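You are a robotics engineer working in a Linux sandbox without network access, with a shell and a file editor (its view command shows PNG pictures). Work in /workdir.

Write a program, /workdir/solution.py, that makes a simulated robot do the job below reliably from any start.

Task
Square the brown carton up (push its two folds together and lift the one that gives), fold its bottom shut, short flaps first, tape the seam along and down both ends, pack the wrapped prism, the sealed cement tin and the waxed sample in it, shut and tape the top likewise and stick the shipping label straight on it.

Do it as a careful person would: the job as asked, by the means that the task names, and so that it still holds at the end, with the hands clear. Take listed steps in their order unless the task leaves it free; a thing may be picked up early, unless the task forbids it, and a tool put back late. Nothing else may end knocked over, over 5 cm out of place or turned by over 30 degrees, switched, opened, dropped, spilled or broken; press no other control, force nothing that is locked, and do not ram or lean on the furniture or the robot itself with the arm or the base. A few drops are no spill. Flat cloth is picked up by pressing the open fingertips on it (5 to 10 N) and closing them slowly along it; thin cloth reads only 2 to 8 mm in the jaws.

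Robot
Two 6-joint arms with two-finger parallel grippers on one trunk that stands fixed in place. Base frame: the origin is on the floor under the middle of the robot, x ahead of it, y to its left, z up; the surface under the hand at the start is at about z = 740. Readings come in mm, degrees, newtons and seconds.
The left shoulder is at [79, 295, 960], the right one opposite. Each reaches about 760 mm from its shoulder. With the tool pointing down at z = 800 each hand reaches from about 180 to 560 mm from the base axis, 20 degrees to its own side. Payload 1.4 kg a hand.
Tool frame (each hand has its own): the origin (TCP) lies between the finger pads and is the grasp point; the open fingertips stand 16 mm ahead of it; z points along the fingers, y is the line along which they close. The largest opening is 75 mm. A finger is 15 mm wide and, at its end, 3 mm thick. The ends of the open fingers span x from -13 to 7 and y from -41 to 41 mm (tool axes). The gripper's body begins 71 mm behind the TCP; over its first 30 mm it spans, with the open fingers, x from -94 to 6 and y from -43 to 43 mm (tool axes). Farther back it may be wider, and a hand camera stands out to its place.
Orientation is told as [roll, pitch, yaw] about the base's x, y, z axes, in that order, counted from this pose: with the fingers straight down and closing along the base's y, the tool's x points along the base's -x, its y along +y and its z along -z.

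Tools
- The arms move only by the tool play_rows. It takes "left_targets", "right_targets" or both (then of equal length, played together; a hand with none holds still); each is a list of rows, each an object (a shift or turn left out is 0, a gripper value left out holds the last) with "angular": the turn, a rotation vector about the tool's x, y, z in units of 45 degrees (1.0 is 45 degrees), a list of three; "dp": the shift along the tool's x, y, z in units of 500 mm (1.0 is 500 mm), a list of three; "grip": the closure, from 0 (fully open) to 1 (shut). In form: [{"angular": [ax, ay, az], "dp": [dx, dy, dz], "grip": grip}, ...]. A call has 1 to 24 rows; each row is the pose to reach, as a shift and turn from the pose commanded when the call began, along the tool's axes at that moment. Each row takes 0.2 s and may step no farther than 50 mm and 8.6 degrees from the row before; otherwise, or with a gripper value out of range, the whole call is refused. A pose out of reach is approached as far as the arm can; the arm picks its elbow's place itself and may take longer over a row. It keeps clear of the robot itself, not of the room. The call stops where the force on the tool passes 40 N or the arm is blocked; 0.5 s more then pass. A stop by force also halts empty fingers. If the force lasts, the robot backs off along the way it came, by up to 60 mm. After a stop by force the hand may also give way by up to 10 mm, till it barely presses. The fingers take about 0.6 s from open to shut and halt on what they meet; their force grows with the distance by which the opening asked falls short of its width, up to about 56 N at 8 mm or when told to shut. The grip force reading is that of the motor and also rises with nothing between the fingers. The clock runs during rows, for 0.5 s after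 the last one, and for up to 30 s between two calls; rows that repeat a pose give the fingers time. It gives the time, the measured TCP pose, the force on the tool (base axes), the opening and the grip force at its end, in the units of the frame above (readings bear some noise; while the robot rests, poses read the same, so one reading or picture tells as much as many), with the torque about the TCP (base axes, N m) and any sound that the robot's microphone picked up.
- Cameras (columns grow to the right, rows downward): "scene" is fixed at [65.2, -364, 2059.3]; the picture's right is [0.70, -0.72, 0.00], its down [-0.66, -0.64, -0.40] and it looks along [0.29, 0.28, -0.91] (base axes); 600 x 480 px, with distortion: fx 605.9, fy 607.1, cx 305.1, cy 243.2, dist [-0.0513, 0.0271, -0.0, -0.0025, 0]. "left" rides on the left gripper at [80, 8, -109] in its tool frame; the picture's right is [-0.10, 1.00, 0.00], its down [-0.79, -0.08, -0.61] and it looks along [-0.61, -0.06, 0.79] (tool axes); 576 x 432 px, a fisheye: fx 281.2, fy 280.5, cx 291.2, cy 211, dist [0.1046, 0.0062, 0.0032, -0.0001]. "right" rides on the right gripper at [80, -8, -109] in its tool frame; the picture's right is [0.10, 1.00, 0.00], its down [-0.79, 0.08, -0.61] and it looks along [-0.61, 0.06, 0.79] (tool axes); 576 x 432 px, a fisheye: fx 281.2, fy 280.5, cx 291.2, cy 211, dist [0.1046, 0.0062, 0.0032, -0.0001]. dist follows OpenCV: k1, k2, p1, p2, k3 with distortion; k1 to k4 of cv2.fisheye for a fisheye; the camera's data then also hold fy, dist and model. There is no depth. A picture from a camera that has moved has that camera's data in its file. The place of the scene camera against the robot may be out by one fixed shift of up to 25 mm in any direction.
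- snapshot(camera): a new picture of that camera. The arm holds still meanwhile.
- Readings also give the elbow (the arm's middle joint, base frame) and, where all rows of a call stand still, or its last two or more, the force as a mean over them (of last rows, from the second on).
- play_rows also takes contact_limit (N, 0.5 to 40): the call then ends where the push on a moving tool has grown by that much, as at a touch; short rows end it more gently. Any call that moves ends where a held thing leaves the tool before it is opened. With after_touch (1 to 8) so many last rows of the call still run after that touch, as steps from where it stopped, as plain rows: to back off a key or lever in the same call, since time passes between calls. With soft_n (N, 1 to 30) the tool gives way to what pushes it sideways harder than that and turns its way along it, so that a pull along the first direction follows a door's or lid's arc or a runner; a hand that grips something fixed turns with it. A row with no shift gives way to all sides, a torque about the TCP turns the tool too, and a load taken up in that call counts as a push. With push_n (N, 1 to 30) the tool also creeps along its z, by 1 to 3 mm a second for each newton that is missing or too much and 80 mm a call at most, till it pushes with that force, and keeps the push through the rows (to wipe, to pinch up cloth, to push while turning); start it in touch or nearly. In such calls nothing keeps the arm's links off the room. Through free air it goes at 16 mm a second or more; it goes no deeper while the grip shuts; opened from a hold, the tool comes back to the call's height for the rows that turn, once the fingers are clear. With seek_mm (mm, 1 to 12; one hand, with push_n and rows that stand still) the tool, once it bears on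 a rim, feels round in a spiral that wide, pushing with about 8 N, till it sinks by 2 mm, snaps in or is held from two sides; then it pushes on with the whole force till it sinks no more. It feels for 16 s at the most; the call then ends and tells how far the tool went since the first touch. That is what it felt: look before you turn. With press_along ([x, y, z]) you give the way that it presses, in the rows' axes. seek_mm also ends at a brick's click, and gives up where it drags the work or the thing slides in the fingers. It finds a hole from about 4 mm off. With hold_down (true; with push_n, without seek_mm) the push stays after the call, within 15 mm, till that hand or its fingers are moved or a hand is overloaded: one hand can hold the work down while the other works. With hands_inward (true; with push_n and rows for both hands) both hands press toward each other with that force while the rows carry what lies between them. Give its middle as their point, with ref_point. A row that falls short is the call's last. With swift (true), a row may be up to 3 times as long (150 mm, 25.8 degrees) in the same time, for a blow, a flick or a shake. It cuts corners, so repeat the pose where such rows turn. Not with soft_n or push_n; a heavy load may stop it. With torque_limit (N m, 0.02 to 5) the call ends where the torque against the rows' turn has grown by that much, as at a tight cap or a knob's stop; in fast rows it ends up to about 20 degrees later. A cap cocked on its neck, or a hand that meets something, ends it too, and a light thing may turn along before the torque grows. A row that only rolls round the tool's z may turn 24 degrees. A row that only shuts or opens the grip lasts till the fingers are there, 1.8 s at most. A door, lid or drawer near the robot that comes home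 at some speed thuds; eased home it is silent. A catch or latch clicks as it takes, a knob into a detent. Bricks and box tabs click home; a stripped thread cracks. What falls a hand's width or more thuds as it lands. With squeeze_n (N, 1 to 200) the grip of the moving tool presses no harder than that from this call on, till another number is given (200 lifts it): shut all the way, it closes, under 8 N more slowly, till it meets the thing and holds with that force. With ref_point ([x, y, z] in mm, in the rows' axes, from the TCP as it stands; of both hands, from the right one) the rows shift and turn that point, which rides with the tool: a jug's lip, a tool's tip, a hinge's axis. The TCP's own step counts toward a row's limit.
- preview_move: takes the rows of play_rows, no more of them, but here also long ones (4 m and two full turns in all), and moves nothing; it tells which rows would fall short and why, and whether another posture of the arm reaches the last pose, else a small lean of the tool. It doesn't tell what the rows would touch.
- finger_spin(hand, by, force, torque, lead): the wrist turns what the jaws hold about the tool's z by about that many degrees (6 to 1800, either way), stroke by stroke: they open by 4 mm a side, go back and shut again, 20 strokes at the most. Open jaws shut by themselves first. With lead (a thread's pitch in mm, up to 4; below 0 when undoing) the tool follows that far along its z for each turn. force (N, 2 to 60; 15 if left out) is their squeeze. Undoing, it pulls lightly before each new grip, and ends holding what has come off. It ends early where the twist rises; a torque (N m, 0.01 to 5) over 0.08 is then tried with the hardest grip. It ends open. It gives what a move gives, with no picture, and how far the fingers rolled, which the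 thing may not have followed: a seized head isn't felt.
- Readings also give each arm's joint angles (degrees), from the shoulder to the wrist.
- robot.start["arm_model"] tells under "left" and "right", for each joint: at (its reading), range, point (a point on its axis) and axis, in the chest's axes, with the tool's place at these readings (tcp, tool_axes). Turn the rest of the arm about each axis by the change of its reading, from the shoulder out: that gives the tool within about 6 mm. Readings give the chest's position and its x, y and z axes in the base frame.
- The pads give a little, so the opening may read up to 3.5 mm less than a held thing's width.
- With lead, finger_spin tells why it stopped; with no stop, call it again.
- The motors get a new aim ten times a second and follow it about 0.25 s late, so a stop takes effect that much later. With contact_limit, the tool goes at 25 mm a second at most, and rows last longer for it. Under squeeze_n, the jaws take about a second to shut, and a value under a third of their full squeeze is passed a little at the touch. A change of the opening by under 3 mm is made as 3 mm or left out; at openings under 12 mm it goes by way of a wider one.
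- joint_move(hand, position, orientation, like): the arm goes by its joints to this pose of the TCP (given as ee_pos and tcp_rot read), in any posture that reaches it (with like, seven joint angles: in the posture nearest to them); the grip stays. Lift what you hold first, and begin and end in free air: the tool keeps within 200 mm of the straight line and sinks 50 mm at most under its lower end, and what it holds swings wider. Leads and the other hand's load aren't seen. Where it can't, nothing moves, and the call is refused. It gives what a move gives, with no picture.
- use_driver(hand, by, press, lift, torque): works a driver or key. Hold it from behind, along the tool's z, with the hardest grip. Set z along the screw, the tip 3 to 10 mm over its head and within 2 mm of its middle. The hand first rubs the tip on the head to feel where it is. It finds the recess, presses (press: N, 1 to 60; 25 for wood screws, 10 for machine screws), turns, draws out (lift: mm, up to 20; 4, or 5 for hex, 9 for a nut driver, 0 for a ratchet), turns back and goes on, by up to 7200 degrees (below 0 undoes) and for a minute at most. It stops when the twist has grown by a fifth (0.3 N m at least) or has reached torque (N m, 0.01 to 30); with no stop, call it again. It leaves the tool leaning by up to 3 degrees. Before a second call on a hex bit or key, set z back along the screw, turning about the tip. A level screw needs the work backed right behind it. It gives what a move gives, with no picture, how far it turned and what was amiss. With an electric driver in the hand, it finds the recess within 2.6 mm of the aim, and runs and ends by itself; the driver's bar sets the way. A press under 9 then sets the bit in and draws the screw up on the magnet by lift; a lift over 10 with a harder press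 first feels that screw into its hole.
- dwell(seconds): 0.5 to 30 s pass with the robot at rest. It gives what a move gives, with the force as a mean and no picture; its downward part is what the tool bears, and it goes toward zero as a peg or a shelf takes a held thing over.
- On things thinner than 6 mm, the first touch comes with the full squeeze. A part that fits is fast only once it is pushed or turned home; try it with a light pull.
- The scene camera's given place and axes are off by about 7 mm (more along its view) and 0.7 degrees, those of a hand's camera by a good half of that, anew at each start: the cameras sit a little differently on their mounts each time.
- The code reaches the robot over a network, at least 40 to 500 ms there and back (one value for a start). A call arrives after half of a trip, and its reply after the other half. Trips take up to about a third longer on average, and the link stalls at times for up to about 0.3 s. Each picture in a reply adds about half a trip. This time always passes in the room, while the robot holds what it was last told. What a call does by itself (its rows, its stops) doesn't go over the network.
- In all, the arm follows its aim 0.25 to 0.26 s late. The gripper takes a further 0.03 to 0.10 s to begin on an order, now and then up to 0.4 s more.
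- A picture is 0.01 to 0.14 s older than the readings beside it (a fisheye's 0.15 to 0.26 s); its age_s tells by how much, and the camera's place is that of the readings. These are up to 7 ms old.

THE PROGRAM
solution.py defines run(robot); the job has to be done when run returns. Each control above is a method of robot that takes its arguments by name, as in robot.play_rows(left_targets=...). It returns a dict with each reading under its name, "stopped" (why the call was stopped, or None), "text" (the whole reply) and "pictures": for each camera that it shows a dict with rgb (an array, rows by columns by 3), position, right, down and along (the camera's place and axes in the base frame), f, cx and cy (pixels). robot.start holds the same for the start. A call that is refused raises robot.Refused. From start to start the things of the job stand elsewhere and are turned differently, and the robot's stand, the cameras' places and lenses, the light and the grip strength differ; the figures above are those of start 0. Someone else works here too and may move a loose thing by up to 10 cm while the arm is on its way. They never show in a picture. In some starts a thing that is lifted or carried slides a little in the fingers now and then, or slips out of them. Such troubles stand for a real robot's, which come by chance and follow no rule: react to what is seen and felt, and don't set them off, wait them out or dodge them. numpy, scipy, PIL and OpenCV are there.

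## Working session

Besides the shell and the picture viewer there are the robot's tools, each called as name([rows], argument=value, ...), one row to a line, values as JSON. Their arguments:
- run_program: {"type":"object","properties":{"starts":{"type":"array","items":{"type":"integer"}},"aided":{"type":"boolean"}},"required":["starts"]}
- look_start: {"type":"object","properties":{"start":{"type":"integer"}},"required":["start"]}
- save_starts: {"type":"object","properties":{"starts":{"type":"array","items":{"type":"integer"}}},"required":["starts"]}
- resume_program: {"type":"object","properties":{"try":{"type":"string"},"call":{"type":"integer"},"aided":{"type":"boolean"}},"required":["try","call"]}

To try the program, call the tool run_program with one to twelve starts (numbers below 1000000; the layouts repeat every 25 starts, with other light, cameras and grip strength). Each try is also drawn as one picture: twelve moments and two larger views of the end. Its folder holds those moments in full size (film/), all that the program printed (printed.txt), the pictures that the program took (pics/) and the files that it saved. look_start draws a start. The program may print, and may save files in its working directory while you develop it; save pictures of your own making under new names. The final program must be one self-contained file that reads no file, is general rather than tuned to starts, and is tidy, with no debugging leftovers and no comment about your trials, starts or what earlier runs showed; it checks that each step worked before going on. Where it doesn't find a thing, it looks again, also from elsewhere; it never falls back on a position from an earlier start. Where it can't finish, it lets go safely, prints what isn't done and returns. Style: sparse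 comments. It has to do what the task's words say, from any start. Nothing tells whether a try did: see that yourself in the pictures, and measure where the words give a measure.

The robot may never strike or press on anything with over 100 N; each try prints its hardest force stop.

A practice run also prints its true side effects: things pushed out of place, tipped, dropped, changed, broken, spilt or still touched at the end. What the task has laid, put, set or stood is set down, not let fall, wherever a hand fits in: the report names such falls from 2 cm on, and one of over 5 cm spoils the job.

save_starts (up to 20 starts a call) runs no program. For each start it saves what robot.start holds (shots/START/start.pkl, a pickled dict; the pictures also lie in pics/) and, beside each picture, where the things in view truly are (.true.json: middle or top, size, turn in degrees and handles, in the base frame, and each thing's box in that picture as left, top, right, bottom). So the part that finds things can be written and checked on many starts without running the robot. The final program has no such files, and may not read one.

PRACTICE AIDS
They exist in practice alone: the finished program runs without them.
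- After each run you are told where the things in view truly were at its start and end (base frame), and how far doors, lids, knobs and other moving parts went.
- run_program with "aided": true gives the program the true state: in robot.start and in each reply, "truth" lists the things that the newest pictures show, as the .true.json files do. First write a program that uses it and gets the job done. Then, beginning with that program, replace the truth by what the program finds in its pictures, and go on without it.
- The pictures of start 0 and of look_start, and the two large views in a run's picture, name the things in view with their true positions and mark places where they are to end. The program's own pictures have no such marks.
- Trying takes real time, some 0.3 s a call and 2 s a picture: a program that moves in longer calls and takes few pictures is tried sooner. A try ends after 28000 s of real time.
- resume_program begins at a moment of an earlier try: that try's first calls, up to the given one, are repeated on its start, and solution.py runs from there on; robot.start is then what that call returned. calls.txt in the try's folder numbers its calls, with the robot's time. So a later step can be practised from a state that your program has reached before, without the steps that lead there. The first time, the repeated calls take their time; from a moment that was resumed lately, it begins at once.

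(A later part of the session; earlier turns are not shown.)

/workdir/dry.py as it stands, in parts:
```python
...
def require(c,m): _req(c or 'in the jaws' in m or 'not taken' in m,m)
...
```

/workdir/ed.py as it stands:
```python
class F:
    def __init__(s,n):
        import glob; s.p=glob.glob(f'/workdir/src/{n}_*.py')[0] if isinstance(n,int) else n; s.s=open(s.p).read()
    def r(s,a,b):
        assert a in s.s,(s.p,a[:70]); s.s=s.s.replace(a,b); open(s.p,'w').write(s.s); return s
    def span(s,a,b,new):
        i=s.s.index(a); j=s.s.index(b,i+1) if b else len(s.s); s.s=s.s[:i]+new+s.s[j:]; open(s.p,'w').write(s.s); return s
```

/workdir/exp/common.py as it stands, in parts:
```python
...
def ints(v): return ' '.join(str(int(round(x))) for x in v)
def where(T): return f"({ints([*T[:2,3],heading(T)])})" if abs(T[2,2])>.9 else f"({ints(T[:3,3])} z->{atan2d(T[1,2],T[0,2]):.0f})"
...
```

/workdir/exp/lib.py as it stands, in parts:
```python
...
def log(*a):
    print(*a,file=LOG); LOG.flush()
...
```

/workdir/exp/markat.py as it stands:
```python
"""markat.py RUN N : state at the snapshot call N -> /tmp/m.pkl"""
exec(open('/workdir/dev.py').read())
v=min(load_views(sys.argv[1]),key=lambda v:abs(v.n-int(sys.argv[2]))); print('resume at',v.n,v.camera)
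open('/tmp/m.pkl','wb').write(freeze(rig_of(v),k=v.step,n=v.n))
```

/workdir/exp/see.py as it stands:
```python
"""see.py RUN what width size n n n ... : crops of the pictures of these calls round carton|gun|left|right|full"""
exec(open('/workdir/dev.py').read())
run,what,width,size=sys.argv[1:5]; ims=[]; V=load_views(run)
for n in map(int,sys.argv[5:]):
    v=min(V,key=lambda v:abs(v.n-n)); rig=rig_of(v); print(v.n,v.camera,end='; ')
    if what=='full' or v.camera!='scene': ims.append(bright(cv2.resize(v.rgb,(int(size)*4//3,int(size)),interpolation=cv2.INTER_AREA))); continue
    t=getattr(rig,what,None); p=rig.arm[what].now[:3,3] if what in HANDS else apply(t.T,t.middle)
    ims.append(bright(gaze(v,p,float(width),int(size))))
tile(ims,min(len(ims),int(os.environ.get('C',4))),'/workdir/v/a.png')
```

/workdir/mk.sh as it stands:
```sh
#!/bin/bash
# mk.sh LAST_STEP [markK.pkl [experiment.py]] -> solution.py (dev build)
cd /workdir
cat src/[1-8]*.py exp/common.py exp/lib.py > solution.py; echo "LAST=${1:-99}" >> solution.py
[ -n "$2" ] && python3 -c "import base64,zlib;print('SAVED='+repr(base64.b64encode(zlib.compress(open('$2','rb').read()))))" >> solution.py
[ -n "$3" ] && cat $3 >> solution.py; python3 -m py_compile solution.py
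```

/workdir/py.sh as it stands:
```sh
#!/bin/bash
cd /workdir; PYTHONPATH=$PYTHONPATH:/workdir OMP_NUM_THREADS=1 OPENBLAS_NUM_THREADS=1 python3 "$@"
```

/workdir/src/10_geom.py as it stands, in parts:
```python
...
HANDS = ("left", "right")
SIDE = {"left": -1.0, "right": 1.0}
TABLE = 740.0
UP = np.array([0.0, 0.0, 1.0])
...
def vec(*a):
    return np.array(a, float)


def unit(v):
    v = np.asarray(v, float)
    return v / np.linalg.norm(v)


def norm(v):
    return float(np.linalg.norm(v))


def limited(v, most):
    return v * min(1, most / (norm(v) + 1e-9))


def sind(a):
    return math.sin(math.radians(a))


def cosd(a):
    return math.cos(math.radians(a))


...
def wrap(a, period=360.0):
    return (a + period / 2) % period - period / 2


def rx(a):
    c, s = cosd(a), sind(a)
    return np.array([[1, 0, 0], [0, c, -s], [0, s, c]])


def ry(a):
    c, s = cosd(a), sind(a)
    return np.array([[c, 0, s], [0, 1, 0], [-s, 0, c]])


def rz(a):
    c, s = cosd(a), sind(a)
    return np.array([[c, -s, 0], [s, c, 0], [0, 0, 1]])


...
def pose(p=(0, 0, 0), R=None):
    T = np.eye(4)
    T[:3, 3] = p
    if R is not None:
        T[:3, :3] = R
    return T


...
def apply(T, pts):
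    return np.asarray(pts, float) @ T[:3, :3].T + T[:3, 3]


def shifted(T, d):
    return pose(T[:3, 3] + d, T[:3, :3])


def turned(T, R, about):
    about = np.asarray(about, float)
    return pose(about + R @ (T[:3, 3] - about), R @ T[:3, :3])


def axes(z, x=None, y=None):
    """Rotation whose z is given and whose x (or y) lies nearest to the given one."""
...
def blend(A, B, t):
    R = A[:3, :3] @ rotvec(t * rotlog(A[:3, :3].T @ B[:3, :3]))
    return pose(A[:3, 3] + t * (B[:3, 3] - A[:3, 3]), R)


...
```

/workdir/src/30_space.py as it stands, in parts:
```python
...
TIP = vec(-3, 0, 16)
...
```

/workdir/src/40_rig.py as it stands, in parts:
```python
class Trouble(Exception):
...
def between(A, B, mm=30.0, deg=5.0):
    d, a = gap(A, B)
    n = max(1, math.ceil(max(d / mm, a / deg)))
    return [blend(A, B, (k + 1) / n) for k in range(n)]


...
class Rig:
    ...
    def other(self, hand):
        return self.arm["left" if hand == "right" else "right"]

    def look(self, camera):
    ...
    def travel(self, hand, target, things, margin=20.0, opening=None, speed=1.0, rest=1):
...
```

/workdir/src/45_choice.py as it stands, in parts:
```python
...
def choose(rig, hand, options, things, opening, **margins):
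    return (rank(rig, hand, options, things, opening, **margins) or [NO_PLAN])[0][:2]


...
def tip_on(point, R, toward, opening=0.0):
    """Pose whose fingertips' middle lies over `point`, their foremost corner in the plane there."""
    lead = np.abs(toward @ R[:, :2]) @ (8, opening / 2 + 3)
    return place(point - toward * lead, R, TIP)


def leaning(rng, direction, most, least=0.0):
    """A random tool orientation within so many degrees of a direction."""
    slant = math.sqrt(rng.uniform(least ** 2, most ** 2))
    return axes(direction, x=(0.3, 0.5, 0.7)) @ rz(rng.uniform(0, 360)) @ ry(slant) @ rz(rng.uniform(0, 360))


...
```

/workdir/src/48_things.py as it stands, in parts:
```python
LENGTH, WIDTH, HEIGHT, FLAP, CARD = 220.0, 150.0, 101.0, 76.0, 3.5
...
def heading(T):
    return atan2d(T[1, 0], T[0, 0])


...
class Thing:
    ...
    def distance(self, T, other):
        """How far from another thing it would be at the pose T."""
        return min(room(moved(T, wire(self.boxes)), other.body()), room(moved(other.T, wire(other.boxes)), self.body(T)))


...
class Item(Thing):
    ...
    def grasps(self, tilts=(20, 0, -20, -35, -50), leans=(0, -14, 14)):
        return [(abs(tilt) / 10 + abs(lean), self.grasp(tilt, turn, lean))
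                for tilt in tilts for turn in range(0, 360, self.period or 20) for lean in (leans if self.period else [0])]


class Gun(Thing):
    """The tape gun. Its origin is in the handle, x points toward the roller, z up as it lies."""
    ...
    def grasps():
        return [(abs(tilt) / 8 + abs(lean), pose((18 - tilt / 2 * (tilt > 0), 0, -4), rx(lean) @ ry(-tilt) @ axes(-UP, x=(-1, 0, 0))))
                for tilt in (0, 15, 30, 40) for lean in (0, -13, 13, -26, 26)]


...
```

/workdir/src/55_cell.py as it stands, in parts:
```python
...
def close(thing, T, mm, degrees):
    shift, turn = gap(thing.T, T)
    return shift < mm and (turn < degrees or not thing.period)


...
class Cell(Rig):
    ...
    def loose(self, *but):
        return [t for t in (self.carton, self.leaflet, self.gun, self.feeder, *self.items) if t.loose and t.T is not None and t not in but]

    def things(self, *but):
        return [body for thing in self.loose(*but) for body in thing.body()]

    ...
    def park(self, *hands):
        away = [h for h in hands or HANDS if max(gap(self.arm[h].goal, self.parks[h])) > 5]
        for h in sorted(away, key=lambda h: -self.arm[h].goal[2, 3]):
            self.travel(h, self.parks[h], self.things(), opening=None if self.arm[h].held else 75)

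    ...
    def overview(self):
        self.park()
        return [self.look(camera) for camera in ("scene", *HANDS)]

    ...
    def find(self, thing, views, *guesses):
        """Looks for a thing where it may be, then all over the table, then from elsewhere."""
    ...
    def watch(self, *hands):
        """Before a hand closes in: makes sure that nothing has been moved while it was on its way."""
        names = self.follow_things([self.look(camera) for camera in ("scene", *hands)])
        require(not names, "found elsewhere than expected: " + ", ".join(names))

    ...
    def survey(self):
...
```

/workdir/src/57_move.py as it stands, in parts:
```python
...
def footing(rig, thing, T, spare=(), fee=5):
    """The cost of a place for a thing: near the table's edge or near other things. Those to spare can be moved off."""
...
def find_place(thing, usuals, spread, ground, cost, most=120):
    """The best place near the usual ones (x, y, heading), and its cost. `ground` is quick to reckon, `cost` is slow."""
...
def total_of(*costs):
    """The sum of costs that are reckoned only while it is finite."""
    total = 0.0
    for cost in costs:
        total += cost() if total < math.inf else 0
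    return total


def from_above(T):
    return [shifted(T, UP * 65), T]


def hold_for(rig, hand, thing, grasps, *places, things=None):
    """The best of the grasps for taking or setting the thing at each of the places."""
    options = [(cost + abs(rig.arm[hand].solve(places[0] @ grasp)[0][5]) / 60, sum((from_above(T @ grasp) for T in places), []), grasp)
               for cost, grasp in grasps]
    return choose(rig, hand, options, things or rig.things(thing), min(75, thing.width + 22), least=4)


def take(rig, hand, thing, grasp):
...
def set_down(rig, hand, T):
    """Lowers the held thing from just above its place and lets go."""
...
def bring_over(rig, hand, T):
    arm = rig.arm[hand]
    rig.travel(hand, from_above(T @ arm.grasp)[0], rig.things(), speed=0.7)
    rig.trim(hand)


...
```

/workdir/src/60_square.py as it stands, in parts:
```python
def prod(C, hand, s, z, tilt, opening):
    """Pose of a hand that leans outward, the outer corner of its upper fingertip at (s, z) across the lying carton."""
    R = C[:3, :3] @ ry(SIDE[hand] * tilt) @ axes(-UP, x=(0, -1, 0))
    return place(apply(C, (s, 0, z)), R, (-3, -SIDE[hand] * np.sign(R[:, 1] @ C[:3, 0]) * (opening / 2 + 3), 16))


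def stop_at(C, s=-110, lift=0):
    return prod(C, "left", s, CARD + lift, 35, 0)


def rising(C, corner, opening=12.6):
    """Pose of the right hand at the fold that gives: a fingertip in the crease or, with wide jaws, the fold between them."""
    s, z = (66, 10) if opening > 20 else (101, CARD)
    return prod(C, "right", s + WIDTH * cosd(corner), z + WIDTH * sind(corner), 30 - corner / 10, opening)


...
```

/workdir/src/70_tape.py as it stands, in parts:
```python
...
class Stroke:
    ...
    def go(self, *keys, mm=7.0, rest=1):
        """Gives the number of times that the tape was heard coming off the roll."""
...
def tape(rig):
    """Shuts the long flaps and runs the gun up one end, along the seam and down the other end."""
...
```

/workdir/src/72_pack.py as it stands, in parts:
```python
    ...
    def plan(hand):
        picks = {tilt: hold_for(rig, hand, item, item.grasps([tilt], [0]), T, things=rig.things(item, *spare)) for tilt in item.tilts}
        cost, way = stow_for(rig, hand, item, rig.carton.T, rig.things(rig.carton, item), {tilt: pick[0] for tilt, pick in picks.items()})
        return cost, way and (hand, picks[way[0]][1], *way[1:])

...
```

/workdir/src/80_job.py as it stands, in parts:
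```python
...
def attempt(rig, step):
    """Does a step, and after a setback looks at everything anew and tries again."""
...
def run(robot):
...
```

```bash
cd /workdir && cat > /tmp/e.py <<'E'
from ed import F
F(57).r("press, spin = 10.0, wrap(","press, spin = 13.0 if flat else 10.0, wrap(").r("((-85, 0, 9), (0, -105, 10))","((-60, 0, 6), (0, -105, 7))")
E
python3 /tmp/e.py; sed -n '96,102p;120,124p' runs/114_start19/calls.txt | cut -c1-200; grep "TROUBLE 1[02]" runs/114_start19/log.txt | sed 's/.*\[/[/'; ./py.sh exp/see.py 114_start19 carton 640 400 95 96 121 130
```

```text
96 193.7 s snapshot
97 194.1 s snapshot
98 196.4 s play_rows
99 199.9 s play_rows
100 202.5 s play_rows
101 203.6 s play_rows
102 205.2 s play_rows
120 237.2 s play_rows
121 237.5 s snapshot
122 238.5 s play_rows
123 239.6 s play_rows
124 241.2 s play_rows
['square', 'push_folds', 'clamp_flat']
['square', 'push_folds', 'swing']
95 scene; 96 left; 121 scene; 131 scene; 
```

View /workdir/v/a.png

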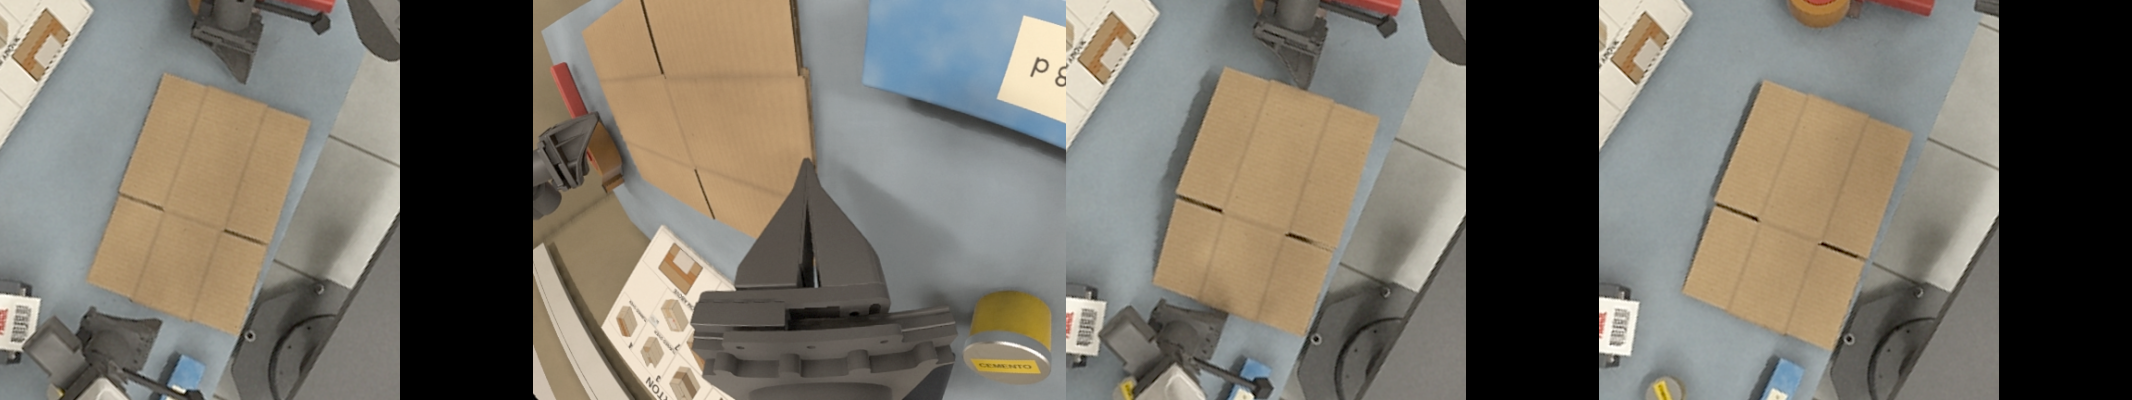

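```bash
cd /workdir && cat > /tmp/e.py <<'E'
from ed import F
F(60).span('''    rig.run({"left": [stop_at(C, -110 - off) for off in steps[:, 0]],''','''def push_folds''','''    left, right, higher = rig.arm["left"], rig.arm["right"], 0.0
    for part in (steps[:14], steps[14:]):
        rig.run({"left": [stop_at(C, -110 - off, higher) for off in part[:, 0]],
                 "right": [prod(C, "right", 260 + off, opening / 2 + 3 + lift, 30, opening) for off, lift in part[:, :2]]},
                push={h: [-SIDE[h] * C[:3, 0] * inward - UP * down for inward, down in part[:, k:k + 2]] for h, k in zip(HANDS, (2, 4))}, rest=0)
        log("   clamp", *[f"{ints((a.now - a.goal)[:3, 3] @ C[:3, :3])} F {ints(a.force @ C[:3, :3])} |" for a in (left, right)])  # dev
        higher = np.clip((left.now - left.goal)[2, 3], 0, 8)
    corner = math.degrees(math.asin(np.clip((apply(right.now, TIP)[2] - TABLE) / WIDTH, 0.2, 0.6)))
    way = between(right.goal, rising(C, corner, opening), 14)
    rig.run({"right": way}, push={"right": list(np.linspace(-C[:3, 0] * most, raising_force(C, corner), len(way) + 1)[1:])}, rest=0)
    return corner


def raising_force(C, corner, newtons=None):
    """A push from the rising fold toward the other one; unless given, as hard as it takes to raise it."""
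    newtons = np.interp(corner, (12, 20, 35, 60, 90), (20, 15, 11, 8, 6)) if newtons is None else newtons
    return -unit(C[:3, 0] * (LENGTH + WIDTH * cosd(corner)) + UP * WIDTH * sind(corner)) * newtons


''').r('''    def push(corner, force):
        return -unit(across * (LENGTH + WIDTH * cosd(corner)) + UP * WIDTH * sind(corner)) * force

''','').r('''    right, across = rig.arm["right"], C[:3, 0]
''','''    right, across, push = rig.arm["right"], C[:3, 0], functools.partial(raising_force, C)
''').r("[push(a, np.interp(a, (12, 20, 35, 60, 90), (20, 15, 11, 8, 6))) for a in corners]","[push(a) for a in corners]")
F(48).span('''        return [(abs(tilt) / 8 + abs(lean), pose((18 - tilt''','''class Feeder''','''        ways = [(0, 18 - tilt / 2, tilt, -1) for tilt in (0, 15, 30, 40)] + [(8, 18 + 1.5 * tilt, tilt, -1) for tilt in (-15, -30)]
        ways += [(6, 35 + min(0, 2 * tilt), tilt, 1) for tilt in (-25, 0, 20)]
        return [(fee + abs(tilt) / 8 + abs(lean), pose((x, 0, -4), rx(lean) @ ry(-tilt) @ axes(-UP, x=(side, 0, 0))))
                for fee, x, tilt, side in ways for lean in (0, -13, 13, -26, 26)]


''')
F(70).span('''def turn_gun''','''def tape(''','''def gun_mover(rig, goal):
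    gun = rig.gun
    return min((hold_for(rig, h, gun, Gun.grasps(), gun.T, blend(gun.T, goal, 0.5), goal) + (h,) for h in HANDS), key=lambda plan: plan[0])


def move_gun(rig, goal):
    """Slides the gun over the table, or carries it where something is in the way."""
    gun, (_, grasp, hand) = rig.gun, gun_mover(rig, goal)
    require(grasp is not None, "the tape gun is out of reach")
    apart = [min(gun.distance(blend(gun.T, goal, t), other) for other in rig.loose(gun)) for t in np.linspace(0, 1, 9)]
    take(rig, hand, gun, grasp)
    if min(apart) < min(5, apart[0] - 3):
        rig.go(hand, from_above(rig.arm[hand].goal)[0], mm=12)
        bring_over(rig, hand, goal)
    set_down(rig, hand, goal)
    rig.find(gun, [rig.look("scene"), rig.look(hand)])


def draw_gun(rig):
    """Draws the gun toward its place with a fingertip pressed on its roll."""
    gun, dice = rig.gun, rig.dice()
    hub = apply(gun.T, Gun.hub)
    pull = limited(apply(gun.home, Gun.hub) - hub, 130)
    tips = [tip_on(hub + unit(pull) * dice.uniform(-15, 10), leaning(dice, -UP, 45), -UP) for _ in range(600)]
    options = [(30 * (1 + T[2, 2]), [shifted(T, UP * 30), T, shifted(T, pull)], T) for T in tips]
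    _, T, hand = min((choose(rig, h, options, rig.things(gun), 0) + (h,) for h in HANDS), key=lambda plan: plan[0])
    require(T is not None, "the tape gun is out of reach")
    rig.park(rig.other(hand).hand)
    rig.travel(hand, shifted(T, UP * 30), rig.things(), opening=0)
    rig.watch(hand)
    rig.go(hand, T, mm=7)
    steps = ([(0, down, 0) for down in (4, 8, 12)] + [(t, 14, 6) for t in np.linspace(0, 1, 16)] + [(1, down, 0) for down in (12, 6, 0)])
    rig.run({hand: [shifted(T, pull * t) for t, _, _ in steps]}, push={hand: [unit(pull) * ahead - UP * down for _, down, ahead in steps]})
    rig.go(hand, shifted(T, pull + UP * 40), mm=15)
    gun.T, before = shifted(gun.T, pull), gun.T
    rig.find(gun, rig.overview(), before)
    log("   drawn", where(gun.T))  # dev


def return_gun(rig):
    """Brings the gun to its place, in stages if the wrist cannot turn it at once."""
    gun = rig.gun
    for _ in range(7):
        if norm(apply(gun.T, gun.middle) - apply(gun.home, gun.middle)) < 22 and close(gun, gun.home, 35, 15):
            return
        stages = (blend(gun.T @ pose(gun.middle), gun.home @ pose(gun.middle), t) @ pose(-gun.middle) for t in (1, 0.75, 0.5, 0.3))
        goal = next((T for T in stages if gun_mover(rig, T)[0] < 70 and all(gun.distance(T, t) > 0 for t in rig.loose(gun))), None)
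        if goal is None:
            draw_gun(rig)
        else:
            move_gun(rig, goal)
    raise Trouble("the tape gun is not back in its place")


def ready_gun(rig, grasp):
    """Turns the gun till the wrist can take it as the taping needs."""
    gun = rig.gun

    def cost(T):
        return hold_for(rig, "right", gun, [(0, grasp)], T, turned(T, rz(-5), T[:3, 3]))[0]

    for patience in (12, 30, 60):
        if cost(gun.T) > patience:
            there, goal = find_place(gun, [(*gun.home[:2, 3], heading(gun.home) + 30)], (25, 25, 12), lambda T: footing(rig, gun, T),
                                     lambda T: total_of(lambda: 2 * cost(T), lambda: gun_mover(rig, T)[0]))
            log("gun", where(gun.T), round(min(999, cost(gun.T))), "to", goal is not None and where(goal), round(min(there, 999)))  # dev
            if goal is None:
                return_gun(rig)
            elif cost(goal) + 6 < cost(gun.T):
                move_gun(rig, goal)
    require(hold_for(rig, "right", gun, [(0, grasp)], gun.T)[0] < math.inf, "the tape gun cannot be taken")


''')
F(48).r("    home = None\n","    hub, home = vec(128, 26, 25), None\n")
E
python3 /tmp/e.py; ./py.sh exp/markat.py 114_start14 278; cat > /tmp/x.py <<'E'
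def main(rig):
    rig.survey(); log(where(rig.gun.T)); attempt(rig,tape)
E
./mk.sh 5 /tmp/m.pkl /tmp/x.py
```

```text
resume at 278 right
```

resume_program(try="114_start14", call=278, aided=true)

```text
start 14: the program ran to its end; ended at 1371 s after 463 calls; force stops 0; side effects: none; picture: runs/118_start14/film.png
truly, at the start (base frame, mm): wrapped prism middle [375.0, 96.0, 760.0], turned -91.0 degrees; brown carton inside top [477.0, -168.0, 818.0], turned -129.0 degrees; sealed cement tin middle [493.0, 70.0, 760.0], turned -174.0 degrees; waxed sample middle [643.0, 181.0, 760.0], turned -56.0 degrees; shipping label middle [659.0, 38.0, 815.0], turned -115.0 degrees; brown carton back bottom flap middle [349.0, -257.0, 751.0], turned to 0.0 degrees (shut 90.0, open 0.0); brown carton right bottom flap middle [330.0, -287.0, 744.0], turned to -0.0 degrees (shut 90.0, open 0.0); brown carton front bottom flap middle [442.0, -140.0, 742.0], turned to 0.0 degrees (shut 90.0, open 0.0); brown carton left bottom flap middle [467.0, -115.0, 748.0], turned to 0.0 degrees (shut 90.0, open 0.0); brown carton back wall middle [418.0, -313.0, 751.0], turned to 178.0 degrees (shut 90.0, open 0.0); brown carton left wall middle [533.0, -168.0, 748.0], turned to 2.0 degrees (shut 90.0, open 0.0); brown carton back top flap middle [487.0, -368.0, 751.0], turned to 0.0 degrees (shut 90.0, open 0.0); label feeder middle [682.0, 27.0, 777.0], turned -115.0 degrees; brown carton front top flap middle [581.0, -251.0, 742.0], turned to 0.0 degrees (shut 90.0, open 0.0); brown carton left top flap middle [600.0, -221.0, 748.0], turned to 0.0 degrees (shut 90.0, open 0.0)
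truly, at the end (base frame, mm): brown carton middle [401.0, -168.0, 866.0], turned -25.0 degrees; wrapped prism middle [428.0, 312.0, 760.0], turned -86.0 degrees; brown carton inside top [434.0, -99.0, 911.0], turned -25.0 degrees; sealed cement tin middle [520.0, 201.0, 760.0], turned -169.0 degrees; waxed sample middle [643.0, 181.0, 760.0], turned -56.0 degrees; shipping label middle [659.0, 38.0, 815.0], turned -115.0 degrees; red tape gun middle [539.0, -569.0, 769.0], turned 111.0 degrees; brown carton front bottom flap middle [414.0, -141.0, 940.0], turned to 52.3 degrees (shut 90.0, open 0.0); brown carton front top flap middle [401.0, -167.0, 778.0], turned to 1.7 degrees (shut 90.0, open 0.0); brown carton left bottom flap middle [367.0, -68.0, 915.0], turned to 87.5 degrees (shut 90.0, open 0.0); brown carton right bottom flap middle [501.0, -130.0, 915.0], turned to 87.5 degrees (shut 90.0, open 0.0)
truly, parts that move: brown carton back bottom flap turns from 90 (shut) to 0 (open) degrees: 0 at the start, -1.8 to 89.2 on the way, 51.7 at the end; brown carton right bottom flap turns from 90 (shut) to 0 (open) degrees: -0 at the start, -0.4 to 140.1 on the way, 87.5 at the end; brown carton front bottom flap turns from 90 (shut) to 0 (open) degrees: 0 at the start, -0.8 to 90.3 on the way, 52.3 at the end; brown carton left bottom flap turns from 90 (shut) to 0 (open) degrees: 0 at the start, -0.2 to 138.6 on the way, 87.5 at the end; brown carton back wall turns from 90 (shut) to 0 (open) degrees: 178 at the start, 45 to 178 on the way, 90.6 at the end; brown carton left wall turns from 90 (shut) to 0 (open) degrees: 2 at the start, 2 to 135 on the way, 89.4 at the end; brown carton back top flap turns from 90 (shut) to 0 (open) degrees: 0 at the start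, -0.9 to 0.9 on the way, -0.6 at the end; brown carton front top flap turns from 90 (shut) to 0 (open) degrees: 0 at the start, 0 to 2.1 on the way, 1.7 at the end
setback: the tape gun is not back in its place
setback: the tape gun is not back in its place
setback: the tape gun is not back in its place
setback: the tape gun is not back in its place
setback: the tape gun is not back in its place
setback: the tape gun is not back in its place
```

```bash
cd /workdir && R=$(ls -d runs/* | sort -V | tail -1); grep -v -E "follow|   gun " $R/log.txt | cut -c1-130 | head -40
```

```text
(676 -548 103)
position taping_cost (432 -102 -25) here 20
gun (676 -548 103) 999 to False 999
   drawn (600 -634 112)
   drawn (583 -652 111)
   drawn (584 -652 111)
   drawn (584 -652 112)
   drawn (585 -651 112)
   drawn (585 -651 112)
   drawn (584 -651 112)
TROUBLE 353 the tape gun is not back in its place ['tape', 'ready_gun']
position taping_cost (433 -102 -25) here 19
gun (585 -652 112) 999 to False 999
   drawn (585 -645 111)
   drawn (585 -645 111)
   drawn (586 -645 111)
   drawn (585 -645 111)
   drawn (585 -645 111)
   drawn (585 -645 111)
   drawn (585 -645 111)
TROUBLE 431 the tape gun is not back in its place ['tape', 'ready_gun']
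position taping_cost (432 -102 -25) here 22
gun (585 -644 111) 999 to False 999
   drawn (585 -645 111)
   drawn (585 -645 111)
   drawn (586 -645 111)
   drawn (586 -645 111)
   drawn (585 -645 111)
   drawn (586 -645 111)
   drawn (585 -645 111)
TROUBLE 507 the tape gun is not back in its place ['tape', 'ready_gun']
position taping_cost (432 -102 -25) here 18
gun (585 -644 111) 999 to False 999
   drawn (583 -654 111)
   drawn (584 -649 111)
   drawn (584 -649 111)
   drawn (584 -649 111)
   drawn (584 -649 111)
   drawn (584 -649 111)
   drawn (584 -649 111)
```

```bash
cd /workdir && ls && wc -l src/*
```

```text
__pycache__
brief.sh
crop.py
dev.py
dry.py
dryall.sh
ed.py
exp
lay
mk.sh
mont.py
old
pics
py.sh
runs
shots
show.sh
solution.py
src
start0
v
zoom.py
   196 src/10_geom.py
    68 src/20_cam.py
    77 src/30_space.py
   397 src/40_rig.py
    87 src/45_choice.py
   199 src/48_things.py
   248 src/50_sight.py
    98 src/52_calib.py
   209 src/55_cell.py
   322 src/57_move.py
   173 src/60_square.py
   216 src/65_fold.py
   259 src/70_tape.py
   114 src/72_pack.py
   141 src/74_label.py
    64 src/80_job.py
  2868 total
```

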